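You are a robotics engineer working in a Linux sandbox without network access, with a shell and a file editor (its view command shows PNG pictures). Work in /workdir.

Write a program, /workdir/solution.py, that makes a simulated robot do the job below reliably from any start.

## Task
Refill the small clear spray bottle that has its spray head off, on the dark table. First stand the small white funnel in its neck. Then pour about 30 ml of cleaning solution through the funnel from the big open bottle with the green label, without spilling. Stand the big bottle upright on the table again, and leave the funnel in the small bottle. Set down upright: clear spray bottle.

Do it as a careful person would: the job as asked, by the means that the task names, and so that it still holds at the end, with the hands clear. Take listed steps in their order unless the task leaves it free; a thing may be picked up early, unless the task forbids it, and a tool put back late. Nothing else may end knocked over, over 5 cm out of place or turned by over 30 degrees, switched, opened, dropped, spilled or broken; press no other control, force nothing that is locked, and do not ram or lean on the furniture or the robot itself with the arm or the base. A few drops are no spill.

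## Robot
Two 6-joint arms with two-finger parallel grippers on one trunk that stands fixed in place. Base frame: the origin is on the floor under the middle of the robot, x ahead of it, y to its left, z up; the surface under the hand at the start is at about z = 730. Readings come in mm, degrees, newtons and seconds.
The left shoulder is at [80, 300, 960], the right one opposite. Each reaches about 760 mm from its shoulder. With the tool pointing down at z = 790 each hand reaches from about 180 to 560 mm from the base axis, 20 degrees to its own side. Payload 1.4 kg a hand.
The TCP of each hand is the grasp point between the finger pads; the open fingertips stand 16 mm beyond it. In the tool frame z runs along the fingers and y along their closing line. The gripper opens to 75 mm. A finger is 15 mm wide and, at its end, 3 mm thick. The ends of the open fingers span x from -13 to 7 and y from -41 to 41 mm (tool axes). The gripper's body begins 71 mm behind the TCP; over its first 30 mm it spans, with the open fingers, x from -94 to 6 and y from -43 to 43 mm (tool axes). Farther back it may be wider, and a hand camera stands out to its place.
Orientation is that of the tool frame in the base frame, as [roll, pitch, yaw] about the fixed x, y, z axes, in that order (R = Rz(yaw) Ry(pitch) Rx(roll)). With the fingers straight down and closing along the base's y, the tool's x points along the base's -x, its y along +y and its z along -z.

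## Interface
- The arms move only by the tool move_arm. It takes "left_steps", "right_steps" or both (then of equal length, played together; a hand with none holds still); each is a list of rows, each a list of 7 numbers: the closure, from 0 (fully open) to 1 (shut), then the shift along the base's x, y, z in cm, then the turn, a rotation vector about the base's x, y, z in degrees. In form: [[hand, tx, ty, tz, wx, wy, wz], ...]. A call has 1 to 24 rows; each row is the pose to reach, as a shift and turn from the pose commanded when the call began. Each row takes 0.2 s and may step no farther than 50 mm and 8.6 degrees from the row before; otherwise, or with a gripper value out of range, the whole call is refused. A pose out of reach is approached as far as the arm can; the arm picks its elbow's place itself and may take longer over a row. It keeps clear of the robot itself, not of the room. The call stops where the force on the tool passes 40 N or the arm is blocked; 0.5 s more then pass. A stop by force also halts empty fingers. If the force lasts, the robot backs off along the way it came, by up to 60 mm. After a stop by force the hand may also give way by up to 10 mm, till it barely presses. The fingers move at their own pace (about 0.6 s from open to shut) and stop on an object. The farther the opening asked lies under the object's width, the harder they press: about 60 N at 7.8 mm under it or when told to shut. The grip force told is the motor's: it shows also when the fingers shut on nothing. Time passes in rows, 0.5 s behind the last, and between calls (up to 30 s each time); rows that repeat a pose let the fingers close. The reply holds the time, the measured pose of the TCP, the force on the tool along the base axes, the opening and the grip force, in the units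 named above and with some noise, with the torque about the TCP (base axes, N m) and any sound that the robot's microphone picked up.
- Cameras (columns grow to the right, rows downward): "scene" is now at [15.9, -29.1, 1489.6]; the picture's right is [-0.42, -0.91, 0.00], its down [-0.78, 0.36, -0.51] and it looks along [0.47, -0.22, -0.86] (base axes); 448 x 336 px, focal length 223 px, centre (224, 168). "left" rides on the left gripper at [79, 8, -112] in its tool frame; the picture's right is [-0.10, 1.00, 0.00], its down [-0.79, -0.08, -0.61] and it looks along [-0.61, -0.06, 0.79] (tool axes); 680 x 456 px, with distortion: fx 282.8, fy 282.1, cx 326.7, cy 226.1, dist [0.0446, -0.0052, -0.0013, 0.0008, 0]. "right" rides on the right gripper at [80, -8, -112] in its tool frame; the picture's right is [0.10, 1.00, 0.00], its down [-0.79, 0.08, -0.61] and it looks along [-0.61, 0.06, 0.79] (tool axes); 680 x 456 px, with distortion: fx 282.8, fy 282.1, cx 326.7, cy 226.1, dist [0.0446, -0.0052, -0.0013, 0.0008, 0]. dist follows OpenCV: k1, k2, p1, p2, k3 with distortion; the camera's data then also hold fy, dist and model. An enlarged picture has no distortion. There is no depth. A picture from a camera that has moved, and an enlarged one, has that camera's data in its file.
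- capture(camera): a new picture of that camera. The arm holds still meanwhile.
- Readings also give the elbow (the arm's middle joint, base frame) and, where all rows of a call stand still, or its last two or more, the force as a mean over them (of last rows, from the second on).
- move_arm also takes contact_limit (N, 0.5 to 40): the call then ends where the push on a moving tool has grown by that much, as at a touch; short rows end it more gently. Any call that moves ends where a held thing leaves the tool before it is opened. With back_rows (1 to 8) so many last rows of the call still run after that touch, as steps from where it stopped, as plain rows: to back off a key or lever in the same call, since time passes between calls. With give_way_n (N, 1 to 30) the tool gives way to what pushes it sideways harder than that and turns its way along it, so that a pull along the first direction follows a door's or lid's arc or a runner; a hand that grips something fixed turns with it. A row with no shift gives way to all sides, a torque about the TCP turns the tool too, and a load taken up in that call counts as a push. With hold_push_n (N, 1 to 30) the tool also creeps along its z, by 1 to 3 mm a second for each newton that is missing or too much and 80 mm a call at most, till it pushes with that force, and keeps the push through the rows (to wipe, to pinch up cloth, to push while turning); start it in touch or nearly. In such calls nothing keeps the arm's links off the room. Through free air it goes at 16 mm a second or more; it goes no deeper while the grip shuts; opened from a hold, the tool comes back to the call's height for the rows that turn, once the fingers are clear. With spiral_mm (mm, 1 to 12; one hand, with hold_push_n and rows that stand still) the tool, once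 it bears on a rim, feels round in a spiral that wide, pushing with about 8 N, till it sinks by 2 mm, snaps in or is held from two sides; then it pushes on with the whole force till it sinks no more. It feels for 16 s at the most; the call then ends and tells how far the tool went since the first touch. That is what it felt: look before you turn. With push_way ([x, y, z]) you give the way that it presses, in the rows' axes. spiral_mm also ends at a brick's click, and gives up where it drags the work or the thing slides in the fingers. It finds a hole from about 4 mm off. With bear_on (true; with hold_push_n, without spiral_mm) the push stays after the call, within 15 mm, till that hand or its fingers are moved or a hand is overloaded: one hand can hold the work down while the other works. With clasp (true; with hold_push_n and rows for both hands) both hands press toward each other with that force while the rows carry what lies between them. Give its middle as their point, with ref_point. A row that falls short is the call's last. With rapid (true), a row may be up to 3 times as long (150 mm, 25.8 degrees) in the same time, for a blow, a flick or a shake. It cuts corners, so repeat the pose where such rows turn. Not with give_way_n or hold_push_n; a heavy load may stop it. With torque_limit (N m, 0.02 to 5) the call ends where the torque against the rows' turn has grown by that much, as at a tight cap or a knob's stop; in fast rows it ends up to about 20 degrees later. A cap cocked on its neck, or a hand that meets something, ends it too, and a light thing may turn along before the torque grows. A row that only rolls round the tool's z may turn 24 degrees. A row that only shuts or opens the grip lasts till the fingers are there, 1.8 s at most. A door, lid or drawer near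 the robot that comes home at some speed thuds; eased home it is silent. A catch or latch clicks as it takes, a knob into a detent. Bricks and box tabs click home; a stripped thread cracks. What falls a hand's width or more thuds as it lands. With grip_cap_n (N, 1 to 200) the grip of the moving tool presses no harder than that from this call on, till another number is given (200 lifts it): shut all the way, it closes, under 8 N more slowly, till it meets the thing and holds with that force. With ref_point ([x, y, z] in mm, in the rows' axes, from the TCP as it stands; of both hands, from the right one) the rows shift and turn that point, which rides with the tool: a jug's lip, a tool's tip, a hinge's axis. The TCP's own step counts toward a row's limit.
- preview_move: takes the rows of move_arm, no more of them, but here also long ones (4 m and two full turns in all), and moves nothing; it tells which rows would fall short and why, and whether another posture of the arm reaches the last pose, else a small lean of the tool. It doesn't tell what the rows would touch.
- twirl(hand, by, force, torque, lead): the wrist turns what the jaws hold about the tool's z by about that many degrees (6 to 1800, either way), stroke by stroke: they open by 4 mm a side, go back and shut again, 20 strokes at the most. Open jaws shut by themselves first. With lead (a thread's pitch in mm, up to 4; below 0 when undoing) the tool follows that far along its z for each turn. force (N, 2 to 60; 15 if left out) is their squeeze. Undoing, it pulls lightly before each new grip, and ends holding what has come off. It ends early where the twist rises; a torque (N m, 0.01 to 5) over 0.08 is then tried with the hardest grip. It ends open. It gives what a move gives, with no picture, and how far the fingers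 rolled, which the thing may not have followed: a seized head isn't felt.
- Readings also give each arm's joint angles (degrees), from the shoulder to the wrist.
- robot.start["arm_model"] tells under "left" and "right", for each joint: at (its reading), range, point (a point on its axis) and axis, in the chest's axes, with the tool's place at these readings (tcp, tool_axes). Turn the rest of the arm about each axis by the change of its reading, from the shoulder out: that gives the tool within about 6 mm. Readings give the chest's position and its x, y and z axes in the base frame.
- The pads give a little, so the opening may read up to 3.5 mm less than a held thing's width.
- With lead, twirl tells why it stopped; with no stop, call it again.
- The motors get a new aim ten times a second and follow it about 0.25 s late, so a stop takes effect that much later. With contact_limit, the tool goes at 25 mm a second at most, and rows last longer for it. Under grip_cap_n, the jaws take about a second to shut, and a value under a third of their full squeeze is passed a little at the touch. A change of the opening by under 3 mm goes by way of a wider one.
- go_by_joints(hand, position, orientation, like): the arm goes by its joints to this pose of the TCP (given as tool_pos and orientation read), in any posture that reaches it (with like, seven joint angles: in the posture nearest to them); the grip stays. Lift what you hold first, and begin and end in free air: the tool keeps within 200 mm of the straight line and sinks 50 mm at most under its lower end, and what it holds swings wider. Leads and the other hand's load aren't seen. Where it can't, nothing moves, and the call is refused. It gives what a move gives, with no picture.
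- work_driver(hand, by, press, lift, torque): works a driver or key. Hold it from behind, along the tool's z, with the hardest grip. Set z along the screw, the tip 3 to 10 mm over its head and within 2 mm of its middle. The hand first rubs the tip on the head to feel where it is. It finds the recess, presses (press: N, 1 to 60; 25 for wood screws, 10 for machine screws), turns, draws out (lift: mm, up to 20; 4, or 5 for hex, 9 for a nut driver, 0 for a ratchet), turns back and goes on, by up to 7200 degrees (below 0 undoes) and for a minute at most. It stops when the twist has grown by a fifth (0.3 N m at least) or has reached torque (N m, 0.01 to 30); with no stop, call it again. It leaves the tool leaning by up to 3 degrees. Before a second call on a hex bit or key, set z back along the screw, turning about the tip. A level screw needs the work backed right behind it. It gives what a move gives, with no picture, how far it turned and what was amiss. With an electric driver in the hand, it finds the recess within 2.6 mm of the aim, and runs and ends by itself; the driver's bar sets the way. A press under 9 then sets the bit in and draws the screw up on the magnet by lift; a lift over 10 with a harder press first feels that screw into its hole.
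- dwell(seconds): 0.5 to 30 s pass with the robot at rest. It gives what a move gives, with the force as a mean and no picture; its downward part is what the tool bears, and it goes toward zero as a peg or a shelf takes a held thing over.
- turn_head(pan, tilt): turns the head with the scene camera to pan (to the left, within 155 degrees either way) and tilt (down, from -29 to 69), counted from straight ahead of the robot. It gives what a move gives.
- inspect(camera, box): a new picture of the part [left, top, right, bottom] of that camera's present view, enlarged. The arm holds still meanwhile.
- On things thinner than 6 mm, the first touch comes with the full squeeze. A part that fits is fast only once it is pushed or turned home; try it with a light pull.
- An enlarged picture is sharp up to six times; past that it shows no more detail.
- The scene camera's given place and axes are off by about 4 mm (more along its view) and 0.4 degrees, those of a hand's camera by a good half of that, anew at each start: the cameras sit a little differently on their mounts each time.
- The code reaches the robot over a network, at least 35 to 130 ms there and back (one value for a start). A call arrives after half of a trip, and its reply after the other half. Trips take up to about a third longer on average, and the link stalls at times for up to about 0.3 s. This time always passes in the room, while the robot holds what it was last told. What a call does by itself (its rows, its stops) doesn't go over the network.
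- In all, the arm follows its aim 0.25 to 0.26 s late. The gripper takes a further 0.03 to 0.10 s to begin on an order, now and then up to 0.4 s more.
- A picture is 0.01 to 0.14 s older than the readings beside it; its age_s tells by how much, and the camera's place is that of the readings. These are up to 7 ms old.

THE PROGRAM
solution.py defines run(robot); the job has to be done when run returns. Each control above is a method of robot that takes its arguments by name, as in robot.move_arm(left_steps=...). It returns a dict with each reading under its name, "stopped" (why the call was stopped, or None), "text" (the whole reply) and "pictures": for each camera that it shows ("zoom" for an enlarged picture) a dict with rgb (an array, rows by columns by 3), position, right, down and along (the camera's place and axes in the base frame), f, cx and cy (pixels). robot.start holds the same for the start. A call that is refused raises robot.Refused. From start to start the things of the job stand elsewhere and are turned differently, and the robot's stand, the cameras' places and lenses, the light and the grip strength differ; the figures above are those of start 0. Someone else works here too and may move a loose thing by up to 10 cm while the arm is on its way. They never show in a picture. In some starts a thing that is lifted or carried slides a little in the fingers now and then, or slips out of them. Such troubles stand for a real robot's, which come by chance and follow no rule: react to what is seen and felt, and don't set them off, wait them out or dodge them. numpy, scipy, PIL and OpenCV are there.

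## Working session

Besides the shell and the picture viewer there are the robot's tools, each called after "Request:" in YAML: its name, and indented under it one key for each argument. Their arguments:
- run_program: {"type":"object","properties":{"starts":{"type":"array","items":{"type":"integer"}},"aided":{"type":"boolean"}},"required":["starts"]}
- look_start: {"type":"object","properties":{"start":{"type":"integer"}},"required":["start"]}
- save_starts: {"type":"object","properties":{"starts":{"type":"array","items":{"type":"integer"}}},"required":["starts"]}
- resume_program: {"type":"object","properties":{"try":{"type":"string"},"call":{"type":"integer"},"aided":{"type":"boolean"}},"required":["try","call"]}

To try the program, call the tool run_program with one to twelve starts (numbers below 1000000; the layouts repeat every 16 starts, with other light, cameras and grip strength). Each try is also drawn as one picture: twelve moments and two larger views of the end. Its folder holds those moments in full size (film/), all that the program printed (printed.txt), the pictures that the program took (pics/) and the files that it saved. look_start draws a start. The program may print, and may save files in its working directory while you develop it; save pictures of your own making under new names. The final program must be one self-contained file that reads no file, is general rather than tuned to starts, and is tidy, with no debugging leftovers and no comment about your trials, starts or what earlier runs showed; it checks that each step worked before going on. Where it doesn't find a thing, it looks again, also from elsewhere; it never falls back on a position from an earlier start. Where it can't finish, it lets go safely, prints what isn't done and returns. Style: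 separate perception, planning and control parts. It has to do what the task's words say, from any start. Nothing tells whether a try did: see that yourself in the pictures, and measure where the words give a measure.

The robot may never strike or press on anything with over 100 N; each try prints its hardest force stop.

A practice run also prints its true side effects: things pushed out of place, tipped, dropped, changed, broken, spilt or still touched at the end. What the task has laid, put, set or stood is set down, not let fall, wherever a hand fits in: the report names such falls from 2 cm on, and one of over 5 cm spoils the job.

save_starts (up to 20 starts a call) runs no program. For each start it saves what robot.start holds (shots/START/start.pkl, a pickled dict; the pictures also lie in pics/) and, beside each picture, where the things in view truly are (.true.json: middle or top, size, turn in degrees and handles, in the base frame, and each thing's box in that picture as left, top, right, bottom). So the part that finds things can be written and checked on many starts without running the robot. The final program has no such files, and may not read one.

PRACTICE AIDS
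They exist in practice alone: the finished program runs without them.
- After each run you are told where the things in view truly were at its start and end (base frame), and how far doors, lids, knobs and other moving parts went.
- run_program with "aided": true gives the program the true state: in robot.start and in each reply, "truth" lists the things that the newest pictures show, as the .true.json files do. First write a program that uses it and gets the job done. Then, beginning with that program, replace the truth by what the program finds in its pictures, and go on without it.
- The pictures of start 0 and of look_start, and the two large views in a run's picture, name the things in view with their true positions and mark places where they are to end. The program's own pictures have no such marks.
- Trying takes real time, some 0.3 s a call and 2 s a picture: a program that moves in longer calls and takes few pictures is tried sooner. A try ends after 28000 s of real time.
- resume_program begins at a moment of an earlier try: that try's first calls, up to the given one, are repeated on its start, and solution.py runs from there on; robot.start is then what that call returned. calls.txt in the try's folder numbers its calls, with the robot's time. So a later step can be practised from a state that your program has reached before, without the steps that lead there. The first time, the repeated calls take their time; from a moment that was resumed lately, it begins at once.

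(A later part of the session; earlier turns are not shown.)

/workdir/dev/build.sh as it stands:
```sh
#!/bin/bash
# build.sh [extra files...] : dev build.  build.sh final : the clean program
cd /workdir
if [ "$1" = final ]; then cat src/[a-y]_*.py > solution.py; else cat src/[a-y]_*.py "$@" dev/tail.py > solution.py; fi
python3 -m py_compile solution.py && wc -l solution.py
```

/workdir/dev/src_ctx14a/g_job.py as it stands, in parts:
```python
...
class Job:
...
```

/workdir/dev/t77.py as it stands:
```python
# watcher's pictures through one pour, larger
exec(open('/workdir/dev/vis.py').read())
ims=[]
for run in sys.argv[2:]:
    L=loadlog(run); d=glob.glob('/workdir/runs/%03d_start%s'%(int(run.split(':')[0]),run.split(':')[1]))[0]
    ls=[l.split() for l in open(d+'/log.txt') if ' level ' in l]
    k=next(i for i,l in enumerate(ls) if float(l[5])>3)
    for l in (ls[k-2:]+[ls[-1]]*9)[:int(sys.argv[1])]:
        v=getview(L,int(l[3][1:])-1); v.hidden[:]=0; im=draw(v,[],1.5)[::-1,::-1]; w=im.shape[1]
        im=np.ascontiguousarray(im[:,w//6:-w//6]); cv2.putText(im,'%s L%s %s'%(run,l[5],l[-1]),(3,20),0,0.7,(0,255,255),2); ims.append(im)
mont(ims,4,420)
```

View /workdir/dev/m.png

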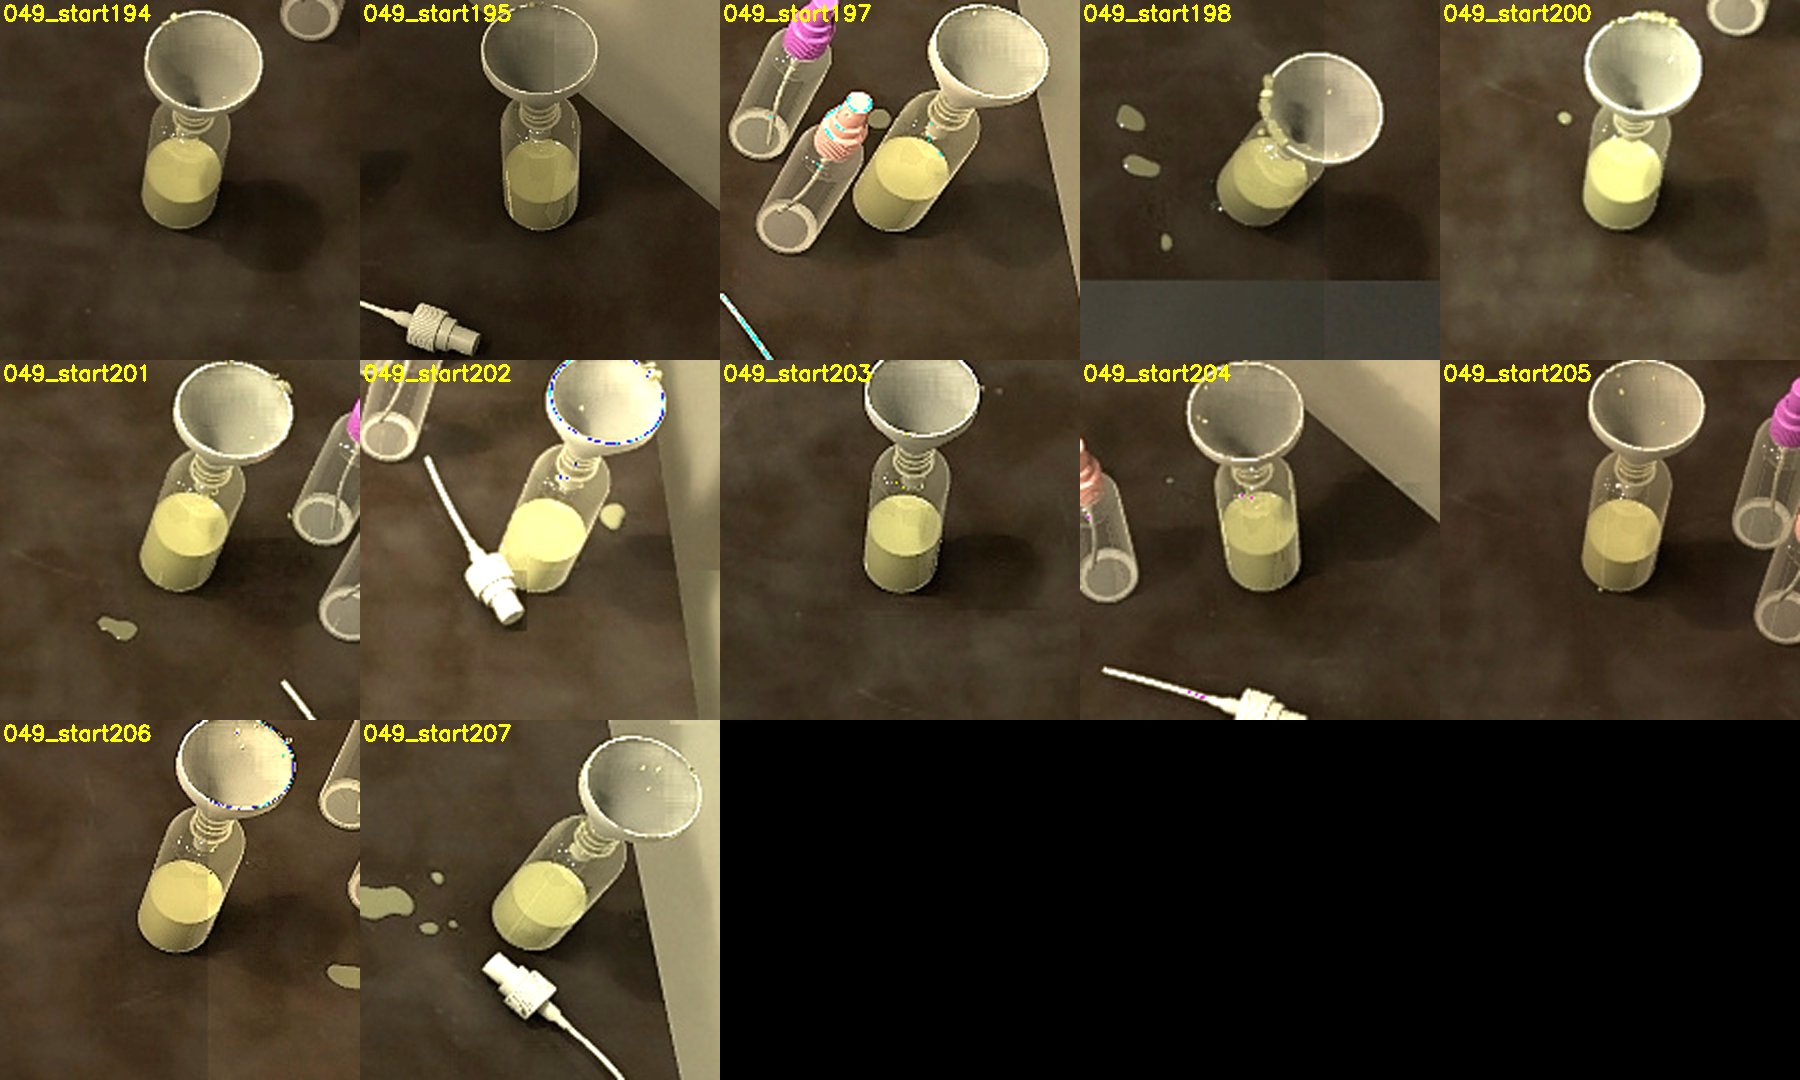

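```bash
cd /workdir; for s in 198 206; do echo == $s; awk '/ rim \[/{p=1} p' runs/049_start$s/log.txt | grep -v "^   \[" | cut -c1-200 | grep " level \| held \|go err" | tail -32 | sed 's/open [0-9. ]*//' ; done
```

```text
== 198
147.9 #128 f398 v59 held [16.4 -0.2 18.2] [-36.4   0.  -44.3] s0.57 m0.60 | at [ 242.4 -286.8  897.5] t78.0 B[237, -285, 889] t80
147.9 #129 f398 v60 level 3.0 B[237, -285, 889] t80
149.6 #131 f412 v61 held [16.4 -0.2 18.2] [-36.4   0.  -44.3] s0.58 m0.36 | at [ 241.1 -286.2  897.9] t79.0 B[236, -285, 890] t81
149.6 #132 f412 v62 level 41.25 B[236, -285, 890] t81
155.0 #135 f412 v63 level 13.0 B[239, -289, 893] t72
155.0 #136 f426 v64 held [17.3 -0.4 18.3] [-35.2  -0.1 -45.2] s0.61 m0.58 | at [ 243.4 -292.3  901.1] t68.6 B[239, -289, 893] t72
157.5 #138 f441 v65 held [15.9 -0.2 17.4] [-36.6  -0.1 -44.1] s0.61 m0.60 | at [ 242.  -287.9  898.1] t75.2 B[237, -287, 890] t76
157.5 #139 f441 v66 level 13.25 B[237, -287, 890] t76
159.0 #141 f456 v67 held [16.4 -0.3 17.7] [-36.   -0.1 -44.6] s0.57 m0.56 | at [ 242.1 -287.5  898.2] t74.7 B[237, -286, 890] t77
159.0 #142 f456 v68 level 13.25 B[237, -286, 890] t77
160.7 #144 f470 v69 held [16.6 -0.2 18.2] [-36.   -0.  -44.6] s0.57 m0.34 | at [ 241.9 -286.7  898.1] t75.7 B[237, -285, 890] t78
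160.7 #145 f470 v70 level 13.25 B[237, -285, 890] t78
162.3 #147 f485 v71 held [16.6 -0.2 18.1] [-36.   -0.  -44.5] s0.60 m0.31 | at [ 241.9 -287.2  897. ] t76.5 B[237, -285, 888] t78
162.3 #148 f485 v72 level 13.25 B[237, -285, 888] t78
163.9 #150 f499 v73 held [16.8 -0.2 18.6] [-36.1   0.  -44.5] s0.58 m0.35 | at [ 241.3 -286.5  897.3] t77.1 B[236, -285, 889] t79
163.9 #151 f499 v74 level 13.25 B[236, -285, 889] t79
165.4 #153 f513 v75 held [16.7 -0.3 18. ] [-36.   -0.2 -44.6] s0.60 m0.34 | at [ 241.6 -287.6  897.7] t77.9 B[236, -286, 889] t80
165.4 #154 f513 v76 level 13.75 B[236, -286, 889] t80
166.9 #156 f527 v77 held [16.3 -0.2 18.3] [-36.4  -0.1 -44.2] s0.58 m0.33 | at [ 242.4 -286.6  898. ] t79.0 B[237, -285, 889] t80
166.9 #157 f527 v78 level 14.75 B[237, -285, 889] t80
168.4 #159 f542 v79 held [16.6 -0.2 17.7] [-35.9  -0.1 -44.7] s0.58 m0.33 | at [ 242.4 -288.8  898.9] t79.0 B[237, -287, 890] t81
168.4 #160 f542 v80 level 18.25 B[237, -287, 890] t81
170.2 #162 f556 v81 held [16.4 -0.1 18.8] [-36.5   0.  -44.1] s0.57 m0.40 | at [ 242.2 -295.5  899.7] t80.2 B[237, -293, 891] t81
170.2 #163 f556 v82 level 23.0 B[237, -293, 891] t81
171.8 #165 f569 v83 held [16.7 -0.2 18.4] [-36.1  -0.  -44.5] s0.58 m0.52 | at [ 241.4 -296.2  899.2] t80.5 B[236, -295, 891] t82
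171.8 #166 f569 v84 level 28.25 B[236, -295, 891] t82
173.3 #168 f584 v85 held [16.8 -0.2 18.8] [-36.   -0.1 -44.6] s0.57 m0.38 | at [ 242.5 -296.4  898.7] t81.1 B[237, -295, 890] t83
173.3 #169 f584 v86 level 33.25 B[237, -295, 890] t83
178.9 #172 f584 v87 level 36.0 B[240, -287, 893] t74
184.4 #175 f587 v88 held [14.7 -0.4 15.2] [-38.1   0.5 -42.8] s0.69 m0.76 | at [ 334.5 -271.7  922.5] t60.0 B[331, -271, 916] t59
193.0 #178 f600 v89 held [13.7 -0.9 15.2] [-38.3   0.1 -42.6] s0.63 m0.56 | at [ 627.9 -214.1  974.9] t0.5 B[628, -212, 973] t1
196.9 #180 f603 v90 held [15.  -0.4 15.3] [-38.3   0.6 -42.6] s0.64 m0.76 | at [ 668.5 -208.9  850.7] t1.8 B[669, -210, 850] t1
== 206
126.2 #108 f230 v43 held [-2.2  0.  -2. ] [-51.8   0.1 -24.6] s0.31 m0.95 | at [ 459.6 -159.   893. ] t74.9 B[456, -156, 888] t72
126.2 #109 f230 v44 level 0.0 B[456, -156, 888] t72
127.5 #111 f233 v45 held [-2.5  0.1 -2.2] [-51.8   0.2 -24.6] s0.31 m0.97 | at [ 460.4 -160.9  891.2] t75.8 B[456, -157, 886] t73
127.5 #112 f233 v46 level 0.0 B[456, -157, 886] t73
128.8 #114 f236 v47 held [-2.5 -0.  -2.4] [-51.7   0.  -24.8] s0.32 m1.00 | at [ 462.6 -162.2  892.2] t76.1 B[459, -158, 887] t74
128.8 #115 f236 v48 level 0.0 B[459, -158, 887] t74
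130.3 #117 f239 v49 held [-2.5 -0.1 -2.5] [-51.6   0.  -24.9] s0.31 m1.00 | at [ 463.6 -161.4  893.1] t77.2 B[460, -157, 888] t75
130.3 #118 f239 v50 level 0.0 B[460, -157, 888] t75
131.8 #120 f242 v51 held [-2.5 -0.  -2.4] [-51.7   0.  -24.8] s0.32 m1.00 | at [ 462.9 -161.4  893.3] t78.2 B[459, -157, 888] t76
131.8 #121 f242 v52 level 0.0 B[459, -157, 888] t76
133.3 #123 f245 v53 held [-2.4 -0.  -2.4] [-51.7   0.1 -24.8] s0.32 m1.00 | at [ 463.2 -161.1  893.4] t79.2 B[459, -157, 889] t77
133.3 #124 f245 v54 level 0.0 B[459, -157, 889] t77
134.8 #126 f248 v55 held [-2.4 -0.  -2.4] [-51.7   0.1 -24.7] s0.32 m1.00 | at [ 463.6 -160.9  893.7] t80.5 B[459, -157, 888] t78
134.8 #127 f248 v56 level 0.0 B[459, -157, 888] t78
136.3 #129 f251 v57 held [-2.4 -0.  -2.3] [-51.7   0.1 -24.6] s0.32 m1.00 | at [ 463.7 -161.   894.4] t81.4 B[459, -157, 889] t79
136.3 #130 f251 v58 level 0.0 B[459, -157, 889] t79
137.8 #132 f254 v59 held [-2.5 -0.  -2.4] [-51.7   0.1 -24.6] s0.32 m1.00 | at [ 462.8 -162.4  894.7] t82.4 B[459, -158, 889] t80
137.8 #133 f254 v60 level 5.0 B[459, -158, 889] t80
139.1 #135 f257 v61 held [-2.3 -0.1 -2.4] [-51.7   0.1 -24.7] s0.32 m1.00 | at [ 461.3 -158.7  893.3] t83.3 B[458, -157, 888] t81
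139.1 #136 f257 v62 level 7.0 B[458, -157, 888] t81
140.4 #138 f260 v63 held [-2.4 -0.1 -2.5] [-51.7   0.1 -24.7] s0.31 m1.00 | at [ 460.1 -155.9  896.2] t83.6 B[456, -153, 890] t81
140.4 #139 f260 v64 level 13.75 B[456, -153, 890] t81
141.7 #141 f263 v65 held [-2.2 -0.  -2.3] [-51.7   0.1 -24.6] s0.31 m1.00 | at [ 456.7 -153.8  898.1] t84.2 B[453, -152, 892] t82
141.7 #142 f263 v66 level 16.75 B[453, -152, 892] t82
143.0 #144 f266 v67 held [-2.1 -0.1 -2.3] [-51.7   0.1 -24.7] s0.31 m1.00 | at [ 456.6 -154.5  897.9] t84.9 B[453, -151, 893] t82
143.0 #145 f266 v68 level 23.75 B[453, -151, 893] t82
144.2 #147 f269 v69 held [-2.1 -0.1 -2.3] [-51.7   0.1 -24.6] s0.31 m1.00 | at [ 456.6 -154.5  897.1] t85.0 B[453, -151, 892] t82
144.2 #148 f269 v70 level 26.5 B[453, -151, 892] t82
149.6 #151 f269 v71 level 30.5 B[459, -157, 891] t74
154.4 #154 f272 v72 held [-2.3 -0.1 -2.7] [-51.3   0.  -25.5] s0.31 m0.95 | at [ 529.9 -119.5  923.3] t62.4 B[528, -118, 918] t61
162.2 #157 f275 v73 held [-2.2 -0.1 -2. ] [-51.6   0.  -24.9] s0.32 m0.89 | at [ 694.8 -194.5  953.2] t0.5 B[692, -195, 951] t3
165.6 #159 f278 v74 held [-2.3 -0.1 -1.8] [-51.6   0.  -25. ] s0.33 m0.98 | at [ 741.8 -210.7  852.4] t3.8 B[738, -208, 850] t1
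```

```bash
cd /workdir; python3 dev/t77.py 8 49:198 49:206
```

```text
(no output)
```

View /workdir/dev/m.png

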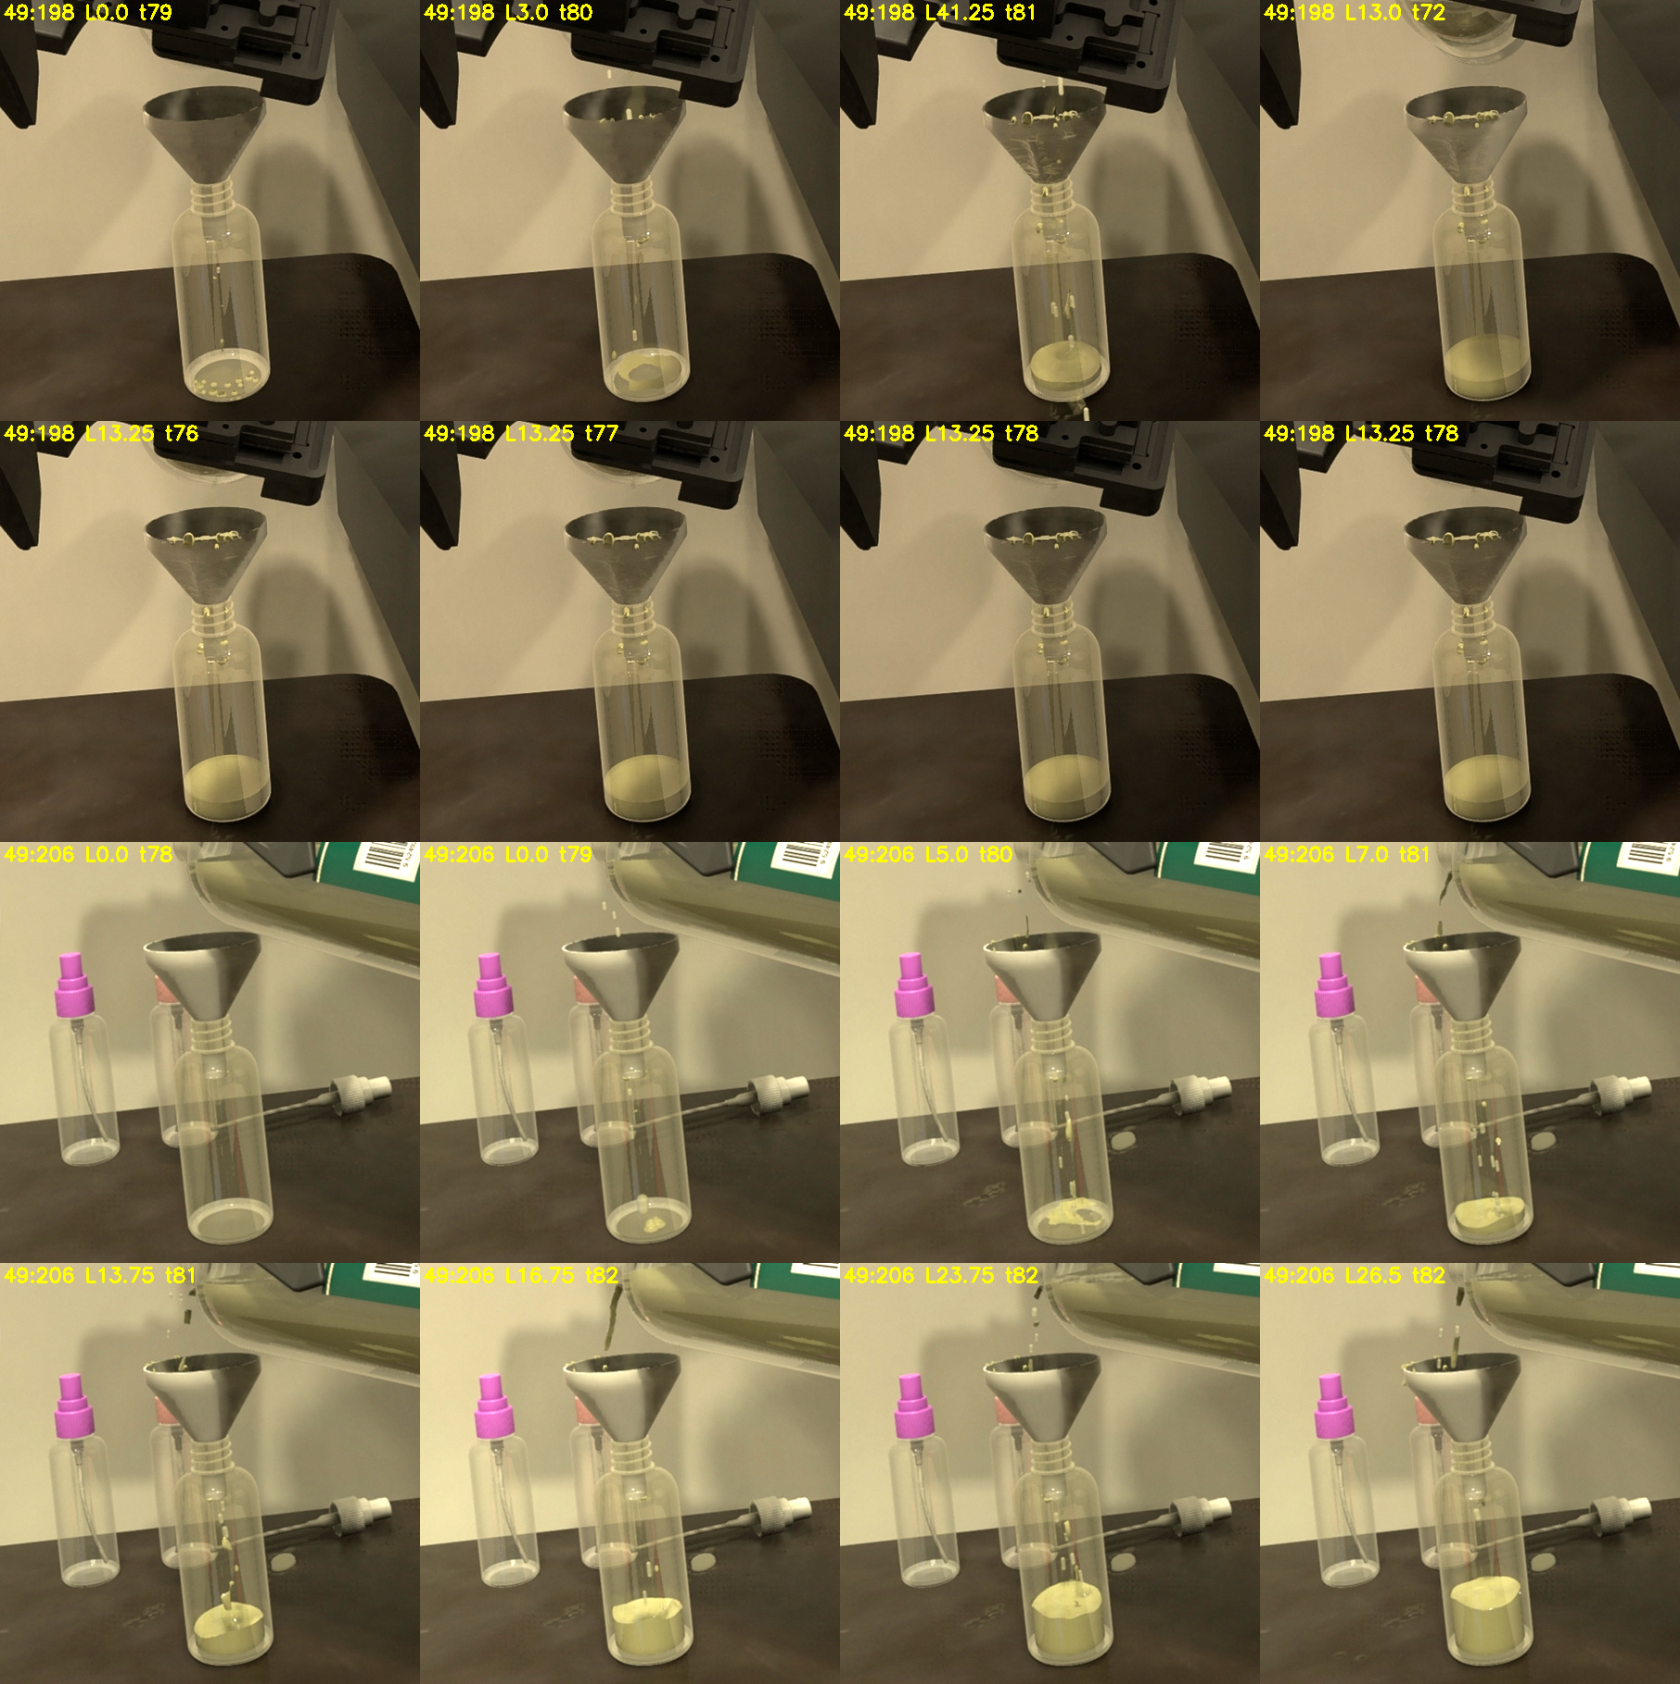

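```bash
cd /workdir; for d in runs/03[3-9]* runs/04[0-49]*; do t=$(grep -h "Trouble\|slipped\|Not done" $d/printed.txt 2>/dev/null | cut -c1-70 | uniq | head -4 | tr '\n' '|'); [ -n "$t" ] && echo "$(basename $d): $t"; done | cut -c1-260; ls -d runs/03[3-9]* runs/04[0-49]* | wc -l
```

```text
033_start81: Trouble: the funnel isn't where it was.|Trouble: the funnel or a bottle can't be seen.|Not done: the funnel isn't seen in the spray bottle; only 0 ml have be|
033_start84: Trouble: the spray bottle has been moved.|
033_start85: Trouble: the funnel isn't where it was.|Trouble: the spray bottle isn't where it was.|Not done: the funnel isn't seen in the spray bottle; only 0 ml have be|
033_start95: Trouble: the funnel isn't where it was.|Trouble: the funnel won't go into the neck.|
034_start81: Trouble: the funnel isn't where it was.|Trouble: the funnel or a bottle can't be seen.|Not done: the funnel isn't seen in the spray bottle; only 0 ml have be|
034_start85: Trouble: the funnel isn't where it was.|
034_start95: Trouble: the right arm was held up: stopped in row 7 (right hand): the|The solution bottle has slipped out of the fingers.|Trouble: the right arm was held up: out of reach.|Trouble: the spray bottle with the funnel isn't where it was.|
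035_start107: Trouble: the right arm can't reach [ 763. -236.  878.].|Trouble: the right arm can't reach [ 764. -236.  878.].|Trouble: the right arm can't reach [ 764. -236.  877.].|Trouble: the right arm can't reach [ 764. -236.  878.].|
035_start111: Trouble: the solution bottle isn't where it was.|
035_start98: Trouble: the solution bottle isn't where it was.|
036_start116: Trouble: the funnel or a bottle can't be seen.|
036_start123: Trouble: the funnel or a bottle can't be seen.|
037_start124: Trouble: the funnel isn't where it was.|    raise Trouble(f"the {self.side} arm was stopped ({reply['stopped']|<run_path>.Trouble: the right arm was stopped (stopped in row 10 (righ|
038_start129: Trouble: the funnel isn't where it was.|
038_start131: Trouble: stopped in row 6 (left hand): the held thing left the tool; t|The solution bottle has slipped out of the fingers.|Trouble: stopped in row 7 (left hand): the held thing left the tool; t|The solution bottle has slipped out of the fingers.|
038_start132: Trouble: the funnel isn't where it was.|
038_start134: Trouble: too little runs out of the solution bottle.|
039_start138: Trouble: the spray bottle with the funnel isn't where it was.|
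039_start143: Trouble: the funnel isn't where it was.|
040_start144: Trouble: the funnel isn't where it was.|Trouble: no hand can bring the funnel to the spray bottle.|
040_start146: Trouble: the funnel isn't where it was.|Trouble: the right arm can't reach [ 783. -278.  833.].|
041_start161: Trouble: stopped in row 7 (right hand): the held thing left the tool; |The solution bottle has slipped out of the fingers.|Trouble: stopped in row 7 (right hand): the held thing left the tool; |The solution bottle has slipped out of the fingers.|
041_start162: Trouble: the funnel isn't where it was.|
041_start163: Trouble: stopped in row 6 (left hand): the held thing left the tool; t|The solution bottle has slipped out of the fingers.|
041_start165: Trouble: the funnel isn't where it was.|
041_start169: Trouble: the funnel isn't where it was.|
041_start170: Trouble: the funnel isn't where it was.|
042_start172: Trouble: the funnel isn't where it was.|
042_start175: Trouble: the funnel isn't where it was.|
042_start176: Trouble: stopped in row 1 (right hand): the held thing left the tool; |The solution bottle has slipped out of the fingers.|
042_start178: Trouble: the fingers can't be brought round the solution bottle.|
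042_start179: Trouble: the funnel isn't where it was.|
042_start181: Trouble: the funnel isn't where it was.|
043_start178: Trouble: the fingers can't be brought round the solution bottle.|
044_start173: Trouble: the funnel isn't where it was.|
044_start178: Trouble: the funnel isn't where it was.|Trouble: the fingers can't be brought round the solution bottle.|
044_start183: Trouble: the funnel isn't where it was.|
044_start185: Trouble: the funnel isn't where it was.|Trouble: no hand can bring the funnel to the spray bottle.|Trouble: the right arm can't go on.|Not done: the funnel isn't seen in the spray bottle; only 0 ml have be|
044_start186: Trouble: the funnel isn't where it was.|Not done: the funnel isn't seen in the spray bottle; only 0 ml have be|
044_start188: Trouble: stopped in row 7 (left hand): the held thing left the tool; t|The solution bottle has slipped out of the fingers.|Trouble: the funnel or a bottle can't be seen.|Not done: only 0 ml have been poured; the solution bottle isn't seen s|
044_start190: Trouble: the funnel isn't where it was.|
049_start194: Trouble: the funnel isn't where it was.|
049_start197: Trouble: the funnel isn't where it was.|
049_start204: Trouble: the funnel isn't where it was.|
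100
```

```bash
cd /workdir; grep -n -B8 -A6 "slipped" runs/044_start188/log.txt | cut -c1-230 | head -40
```

```text
45- 80.7 #82 f162 v26 sight left solution bottle [524.2 305.4 716.1] [ 2.1 -1.8] s1.00 m0.71 B[528, 299, 808] t0
46- 83.8 #84 f167 v27 sight left solution bottle [527.6 302.5 717.5] [ 2.1 -1.4] s0.64 m0.69 B[528, 299, 808] t0
47- 85.5 #86 f172 v28 sight left solution bottle [528.1 301.1 716.8] [ 2.4 -1.5] s0.78 m0.66 B[528, 299, 808] t0
48- 87.3 #88 f177 v29 sight left solution bottle [529.6 299.7 719.5] [ 2.9 -1.6] s0.86 m0.74 B[528, 299, 808] t0
49- 89.0 #90 f180 v30 sight left solution bottle [532.9 298.  719.2] [ 1.  -1.1] s0.68 m0.88 B[528, 299, 808] t0
50- 92.0 #93 f184 v31 held [-5.  -0.5  1. ] [-51.4  -0.  -25.3] s0.35 m0.89 open 62.5 43.7 | at [534.7 296.6 796.5] t2.3 B[528, 300, 808] t0
51-   [96 move_arm] stopped in row 7 (left hand): the held thing left the tool; the commanded pose is now the measured one ['stopped in row 7 (left hand): the held thing left the tool; the commanded pose is now the measured one']
52-Trouble: stopped in row 7 (left hand): the held thing left the tool; the commanded pose is now the measured one.
53:The solution bottle has slipped out of the fingers.
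54-103.5 #98 f184 v31 travel left [ 224.3  293.5 1092.2] lag [ 0.4 -0.9  0.2 -0.4 -0.1  0.2]
55-109.8 #100 f184 v31 travel right [ 224.7 -297.1 1089.5] lag [-0.1  0.3 -0.2  0.4  0.7  0.4]
56-125.0 #142 f259 v37 plan ['left', '30 ((-120), 55)']
57-138.4 #144 f259 v37 travel left [359.7 123.8 958.7] lag [-0.  -0.5 -0.   0.1  0.   0.2]
58-146.2 #147 f259 v38 travel left [ 224.3  295.9 1091.9] lag [ 0.  -0.5 -0.1 -0.1  0.3 -0.1]
59-146.2 #147 f285 v38 plan ['right', '25 ((-75), 65)']
```

```bash
cd /workdir; for d in runs/03[3-9]* runs/04[0-9]*; do if grep -q "the funnel isn't where" $d/printed.txt && [ -f $d/log.txt ]; then echo "$(basename $d): $(grep -A400 "funnel isn't where" $d/log.txt | grep -m1 "sight .* funnel \[" | sed 's/.*F\[/F[/') $(grep -A400 "funnel isn't where" $d/log.txt | grep -m1 " plan \['" | cut -d' ' -f5- | cut -c1-150)"; fi; done; cat dev/x70.py
```

```text
033_start81:  
033_start85: F[299, -179, 746] t69 v8 plan ['right', '6 Grip(yaw=np.float64(2.5845290392139786), pitch=40, height=57.0, pad=(-4, 0, 5))', '19 -30']
033_start95: F[293, -139, 746] t69 v8 plan ['right', '8 Grip(yaw=np.float64(-41.72140575249694), pitch=55, height=57.0, pad=(-4, 0, 5))', '28 -15']
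034_start81:  
034_start85: F[404, -175, 760] t0 v10 plan ['right', '24 Grip(yaw=(45), pitch=80, height=57.0, pad=(-4, 0, 0))', '22 -105']
034_start95: 334.2 #175 f387 v54 sight left spray bottle with the funnel [ 406.6 -404.7  776.7] [-1.2  1.7] s1.00 m0.68 (rigid 0.68 cone 0.56 body 0.68) S[409, -364, 777] t0 plan ['right', '20 Grip(yaw=(-30), pitch=25, height=78, pad=(-3, 0, 0))', '26 Pour(yaw=(-105), skew=-15)', '18 (array([  89.3,  -35.4, 1014.1]),)']
037_start124: F[430, 246, 746] t69 v8 plan ['left', '-1 Grip(yaw=np.float64(-131.02212587731708), pitch=55, height=57.0, pad=(-4, 0, 5))', '26 30']
038_start129: F[260, -282, 746] t69 v8 plan ['right', '9 Grip(yaw=np.float64(58.11299859426852), pitch=55, height=57.0, pad=(-4, 0, 5))', '28 15']
038_start132: F[470, -19, 746] t69 v8 plan ['left', '-0 Grip(yaw=np.float64(353.34271872157194), pitch=110, height=57.0, pad=(-4, 0, 5))', '15 (array([-25.2,  27.6,   0. ]), (-30))']
039_start138: 222.8 #126 f322 v47 sight left spray bottle with the funnel [ 521.1 -282.2  749.2] [-0.5  2.2] s1.00 m0.79 (rigid 0.79 cone 0.62 body 0.68) S[537, -253, 777] t0 plan ['right', '21 Grip(yaw=(20), pitch=25, height=78, pad=(-3, 0, 0))', '26 Pour(yaw=(-75), skew=-28)', '25 (Pose(p=array([253.5, -82.7, 984.8]), R=a
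039_start143: F[487, -188, 746] t69 v8 plan ['right', '1 Grip(yaw=np.float64(10.252123098336426), pitch=110, height=57.0, pad=(-4, 0, 5))', '15 (array([-1. , 29.5,  0. ]), (-60))']
040_start144: F[523, -81, 745] t70 plan ['right', '-34 Grip(yaw=np.float64(-9.016223765833473), pitch=130, height=57.0, pad=(-4, 0, 5))', '8 (array([-33.8,  80.2,   0. ]), (-30))']
040_start146: F[185, 50, 746] t69 v8 plan ['right', '0 Grip(yaw=np.float64(-15.361860202302893), pitch=55, height=57.0, pad=(-4, 0, 5))', '28 30']
044_start173: F[337, -117, 746] t69 v8 plan ['left', '-0 Grip(yaw=np.float64(63.39120846165112), pitch=55, height=57.0, pad=(-4, 0, 5))', '24 -45']
044_start178: F[381, 89, 746] t69 v8 plan ['left', '7 Grip(yaw=np.float64(-149.186682208059), pitch=55, height=57.0, pad=(-4, 0, 5))', '27 -15']
044_start183: F[318, -17, 746] t69 v8 plan ['right', '4 Grip(yaw=np.float64(122.94841260152634), pitch=40, height=57.0, pad=(-4, 0, 5))', '28 45']
044_start185: F[201, -123, 746] t69 v10 plan ['right', '-15 Grip(yaw=np.float64(99.49038239503345), pitch=10, height=57.0, pad=(-4, 0, 5))', '8 (array([112.4,  12.4,   0. ]), (30))']
044_start186: F[540, -25, 760] t180 v8 plan ['left', '-1 Grip(yaw=np.float64(357.3796059573601), pitch=120, height=57.0, pad=(-4, 0, 5))', '15 (array([-57.8,  22.6,   0. ]), (-30))']
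044_start190: F[583, -98, 746] t69 v8 plan ['right', '-1 Grip(yaw=np.float64(11.196880563711801), pitch=120, height=57.0, pad=(-4, 0, 5))', '14 (array([-85.8, -11.8,   0. ]), (-60))']
049_start194: F[309, 122, 746] t69 v8 plan ['left', '18 Grip(yaw=np.float64(-110.37184763828422), pitch=48, height=57.0, pad=(-4, 0, 5))', '26 -45']
049_start197: F[300, -139, 746] t69 v8 plan ['right', '14 Grip(yaw=np.float64(-25.631451064306287), pitch=40, height=57.0, pad=(-4, 0, 5))', '11 -30']
049_start204: F[388, 296, 746] t69 v8 plan ['left', '17 Grip(yaw=np.float64(-105.23072635282762), pitch=40, height=57.0, pad=(-4, 0, 5))', '22 30']
RESUME=('044_start185',22)
ATTEMPTS=7
def _stop(self): self.poured=30
Job.fill=_stop
```

```bash
cd /workdir; cat > dev/x71.py <<'EOF'
def _stop(self): self.poured=30
Job.fill=_stop
EOF
dev/build.sh dev/x71.py
```

```text
2193 solution.py
```

Request:
run_program:
  starts: [81,85,95,124,129,132,143,144,146,173,183,190]
  aided: true

```text
start 81: the program ran to its end; ended at 77 s after 79 calls; force stops 0; side effects: none; picture: runs/050_start81/film.png
truly, at the start (base frame, mm): small white funnel middle [311.0, -199.0, 760.0], turned 94.0 degrees; white-topped spray bottle middle [403.0, -244.0, 777.0], turned -152.0 degrees; solution bottle middle [678.0, -285.0, 808.0], turned -49.0 degrees; dark table top [600.0, 192.0, 730.0], turned -180.0 degrees; pink spray button middle [497.0, -281.0, 837.0], slid to -0.0 (shut 0.0, open 5.0); pink spray head middle [497.0, -281.0, 805.0], turned -140.0 degrees; white spray button middle [385.0, -331.0, 741.0], slid to -0.0 (shut 0.0, open 5.0); white spray head middle [415.0, -320.0, 740.0], turned -71.0 degrees; purple spray button middle [554.0, -273.0, 837.0], slid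 to -0.0 (shut 0.0, open 5.0); pink-topped spray bottle middle [497.0, -281.0, 776.0], turned -140.0 degrees; dip tube of the white head middle [464.0, -306.0, 737.0], turned to 0.0 degrees (shut -32.0, open 32.0); purple spray head middle [554.0, -273.0, 805.0], turned -30.0 degrees; blue spray button middle [470.0, 550.0, 837.0], slid to -0.0 (shut 0.0, open 5.0); dip tube of the pink head middle [500.0, -279.0, 756.0], turned to -0.1 degrees (shut -32.0, open 32.0); blue spray head middle [470.0, 550.0, 805.0], turned 0.0 degrees; purple-topped spray bottle middle [554.0, -273.0, 776.0], turned -30.0 degrees
truly, at the end (base frame, mm): small white funnel middle [403.0, -244.0, 828.0], turned 59.0 degrees; white-topped spray bottle middle [403.0, -244.0, 777.0], turned -152.0 degrees; solution bottle middle [678.0, -285.0, 808.0], turned -49.0 degrees; dark table top [600.0, 192.0, 730.0], turned -180.0 degrees; pink spray button middle [497.0, -281.0, 837.0], slid to -0.0 (shut 0.0, open 5.0); pink spray head middle [497.0, -281.0, 805.0], turned -140.0 degrees; white spray button middle [385.0, -331.0, 741.0], slid to -0.0 (shut 0.0, open 5.0); white spray head middle [415.0, -320.0, 740.0], turned -71.0 degrees; purple spray button middle [554.0, -273.0, 837.0], slid to -0.0 (shut 0.0, open 5.0); pink-topped spray bottle middle [497.0, -281.0, 776.0], turned -140.0 degrees; dip tube of the white head middle [464.0, -306.0, 737.0], turned to 0.0 degrees (shut -32.0, open 32.0); purple spray head middle [554.0, -273.0, 805.0], turned -30.0 degrees; dip tube of the pink head middle [500.0, -279.0, 756.0], turned to -0.1 degrees (shut -32.0, open 32.0); blue spray button middle [470.0, 550.0, 837.0], slid to -0.0 (shut 0.0, open 5.0); blue spray head middle [470.0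, 550.0, 805.0], turned 0.0 degrees
truly, parts that move: pink spray button slides from 0 (shut) to 5 (open) mm: -0 at the start, -0 to -0 on the way, -0 at the end; white spray button slides from 0 (shut) to 5 (open) mm: -0 at the start, -0 to -0 on the way, -0 at the end; purple spray button slides from 0 (shut) to 5 (open) mm: -0 at the start, -0 to -0 on the way, -0 at the end; dip tube of the white head turns from -32 (shut) to 32 (open) degrees: 0 at the start, 0 to 0 on the way, 0 at the end; blue spray button slides from 0 (shut) to 5 (open) mm: -0 at the start, -0 to -0 on the way, -0 at the end; dip tube of the pink head turns from -32 (shut) to 32 (open) degrees: -0.1 at the start, -0.1 to -0.1 on the way, -0.1 at the end; dip tube of the purple head turns from -32 (shut) to 32 (open) degrees: -0.1 at the start, -0.1 to -0.1 on the way, -0.1 at the end; flip lid of the solution bottle turns from 0 (shut) to 150 (open) degrees: -0 at the start, -0 to -0 on the way, -0 at the end
Done: the funnel stands in the spray bottle, which holds about 30 ml.
real 180 cpu 24

start 85: the program ran to its end; ended at 171 s after 124 calls; force stops 0; side effects: none; picture: runs/050_start85/film.png
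truly, at the start (base frame, mm): small white funnel middle [404.0, -175.0, 760.0], turned 34.0 degrees; white-topped spray bottle middle [468.0, -337.0, 777.0], turned -92.0 degrees; solution bottle middle [686.0, -351.0, 808.0], turned 37.0 degrees; dark table top [600.0, 192.0, 730.0], turned -180.0 degrees; pink spray button middle [452.0, -281.0, 837.0], slid to -0.0 (shut 0.0, open 5.0); pink spray head middle [452.0, -281.0, 805.0], turned -140.0 degrees; white spray button middle [319.0, -286.0, 740.0], slid to -0.0 (shut 0.0, open 5.0); white spray head middle [347.0, -272.0, 740.0], turned 116.0 degrees; purple spray button middle [509.0, -273.0, 837.0], slid to -0.0 (shut 0.0, open 5.0); pink-topped spray bottle middle [452.0, -281.0, 776.0], turned -140.0 degrees; purple spray head middle [509.0, -273.0, 805.0], turned -30.0 degrees; dip tube of the white head middle [393.0, -251.0, 736.0], turned to 0.1 degrees (shut -32.0, open 32.0); dip tube of the pink head middle [455.0, -279.0, 756.0], turned to -0.1 degrees (shut -32.0, open 32.0); blue spray button middle [470.0, 550.0, 837.0], slid to -0.0 (shut 0.0, open 5.0); blue spray head middle [470.0, 550.0, 805.0], turned 0.0 degrees; purple-topped spray bottle middle [509.0, -273.0, 776.0], turned -30.0 degrees
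truly, at the end (base frame, mm): small white funnel middle [468.0, -337.0, 828.0], turned -121.0 degrees; white-topped spray bottle middle [468.0, -337.0, 777.0], turned -92.0 degrees; solution bottle middle [686.0, -351.0, 808.0], turned 37.0 degrees; dark table top [600.0, 192.0, 730.0], turned -180.0 degrees; pink spray button middle [452.0, -281.0, 837.0], slid to -0.0 (shut 0.0, open 5.0); pink spray head middle [452.0, -281.0, 805.0], turned -140.0 degrees; white spray button middle [319.0, -286.0, 740.0], slid to -0.0 (shut 0.0, open 5.0); white spray head middle [347.0, -272.0, 740.0], turned 116.0 degrees; purple spray button middle [509.0, -273.0, 837.0], slid to -0.0 (shut 0.0, open 5.0); purple spray head middle [509.0, -273.0, 805.0], turned -30.0 degrees; dip tube of the white head middle [393.0, -251.0, 736.0], turned to 0.1 degrees (shut -32.0, open 32.0); pink-topped spray bottle middle [452.0, -281.0, 776.0], turned -140.0 degrees; dip tube of the pink head middle [455.0, -279.0, 756.0], turned to -0.1 degrees (shut -32.0, open 32.0); purple-topped spray bottle middle [509.0, -273.0, 776.0], turned -30.0 degrees; blue spray button middle [470.0, 550.0, 837.0], slid to -0.0 (shut 0.0, open 5.0); dip tube of the purple head middle [505.0, -274.0, 756.0], turned to -0.1 degrees (shut -32.0, open 32.0)
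truly, parts that move: pink spray button slides from 0 (shut) to 5 (open) mm: -0 at the start, -0 to -0 on the way, -0 at the end; white spray button slides from 0 (shut) to 5 (open) mm: -0 at the start, -0 to -0 on the way, -0 at the end; purple spray button slides from 0 (shut) to 5 (open) mm: -0 at the start, -0 to -0 on the way, -0 at the end; dip tube of the white head turns from -32 (shut) to 32 (open) degrees: 0.1 at the start, 0.1 to 0.1 on the way, 0.1 at the end; dip tube of the pink head turns from -32 (shut) to 32 (open) degrees: -0.1 at the start, -0.1 to -0.1 on the way, -0.1 at the end; blue spray button slides from 0 (shut) to 5 (open) mm: -0 at the start, -0 to -0 on the way, -0 at the end; dip tube of the purple head turns from -32 (shut) to 32 (open) degrees: -0.1 at the start, -0.1 to -0.1 on the way, -0.1 at the end; flip lid of the solution bottle turns from 0 (shut) to 150 (open) degrees: -0 at the start, -0 to -0 on the way, -0 at the end
Trouble: the funnel isn't where it was.
Done: the funnel stands in the spray bottle, which holds about 30 ml.
real 336 cpu 49

start 95: the program ran to its end; ended at 81 s after 81 calls; force stops 0; side effects: none; picture: runs/050_start95/film.png
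truly, at the start (base frame, mm): small white funnel middle [373.0, -209.0, 760.0], turned 146.0 degrees; white-topped spray bottle middle [409.0, -364.0, 777.0], turned 30.0 degrees; solution bottle middle [740.0, -258.0, 808.0], turned 37.0 degrees; dark table top [650.0, 192.0, 730.0], turned -180.0 degrees; dip tube of the white head middle [313.0, -395.0, 737.0], turned to 0.3 degrees (shut -32.0, open 32.0); white spray head middle [352.0, -362.0, 740.0], turned 132.0 degrees; white spray button middle [375.0, -341.0, 740.0], slid to -0.0 (shut 0.0, open 5.0); pink spray button middle [583.0, -333.0, 837.0], slid to -0.0 (shut 0.0, open 5.0); blue spray button middle [520.0, 550.0, 837.0], slid to -0.0 (shut 0.0, open 5.0); pink spray head middle [583.0, -333.0, 805.0], turned -140.0 degrees; blue spray head middle [520.0, 550.0, 805.0], turned 0.0 degrees; pink-topped spray bottle middle [583.0, -333.0, 776.0], turned -140.0 degrees; blue-topped spray bottle middle [520.0, 550.0, 776.0], turned 0.0 degrees; purple spray button middle [639.0, -324.0, 837.0], slid to -0.0 (shut 0.0, open 5.0); dip tube of the pink head middle [586.0, -331.0, 756.0], turned to -0.1 degrees (shut -32.0, open 32.0); purple spray head middle [639.0, -324.0, 805.0], turned -30.0 degrees
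truly, at the end (base frame, mm): small white funnel middle [409.0, -364.0, 828.0], turned 125.0 degrees; white-topped spray bottle middle [409.0, -364.0, 777.0], turned 30.0 degrees; solution bottle middle [740.0, -258.0, 808.0], turned 37.0 degrees; dark table top [650.0, 192.0, 730.0], turned -180.0 degrees; white spray head middle [352.0, -362.0, 740.0], turned 132.0 degrees; white spray button middle [375.0, -341.0, 740.0], slid to -0.0 (shut 0.0, open 5.0); pink spray button middle [583.0, -333.0, 837.0], slid to -0.0 (shut 0.0, open 5.0); pink spray head middle [583.0, -333.0, 805.0], turned -140.0 degrees
truly, parts that move: dip tube of the white head turns from -32 (shut) to 32 (open) degrees: 0.3 at the start, 0.3 to 0.3 on the way, 0.3 at the end; white spray button slides from 0 (shut) to 5 (open) mm: -0 at the start, -0 to -0 on the way, -0 at the end; pink spray button slides from 0 (shut) to 5 (open) mm: -0 at the start, -0 to -0 on the way, -0 at the end; blue spray button slides from 0 (shut) to 5 (open) mm: -0 at the start, -0 to -0 on the way, -0 at the end; purple spray button slides from 0 (shut) to 5 (open) mm: -0 at the start, -0 to -0 on the way, -0 at the end; dip tube of the pink head turns from -32 (shut) to 32 (open) degrees: -0.1 at the start, -0.1 to -0.1 on the way, -0.1 at the end; dip tube of the purple head turns from -32 (shut) to 32 (open) degrees: -0.1 at the start, -0.1 to -0.1 on the way, -0.1 at the end; flip lid of the solution bottle turns from 0 (shut) to 150 (open) degrees: -0 at the start, -0 to -0 on the way, -0 at the end
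Done: the funnel stands in the spray bottle, which holds about 30 ml.
real 200 cpu 34

start 124: the program ran to its end; ended at 108 s after 100 calls; force stops 0; side effects: none; picture: runs/050_start124/film.png
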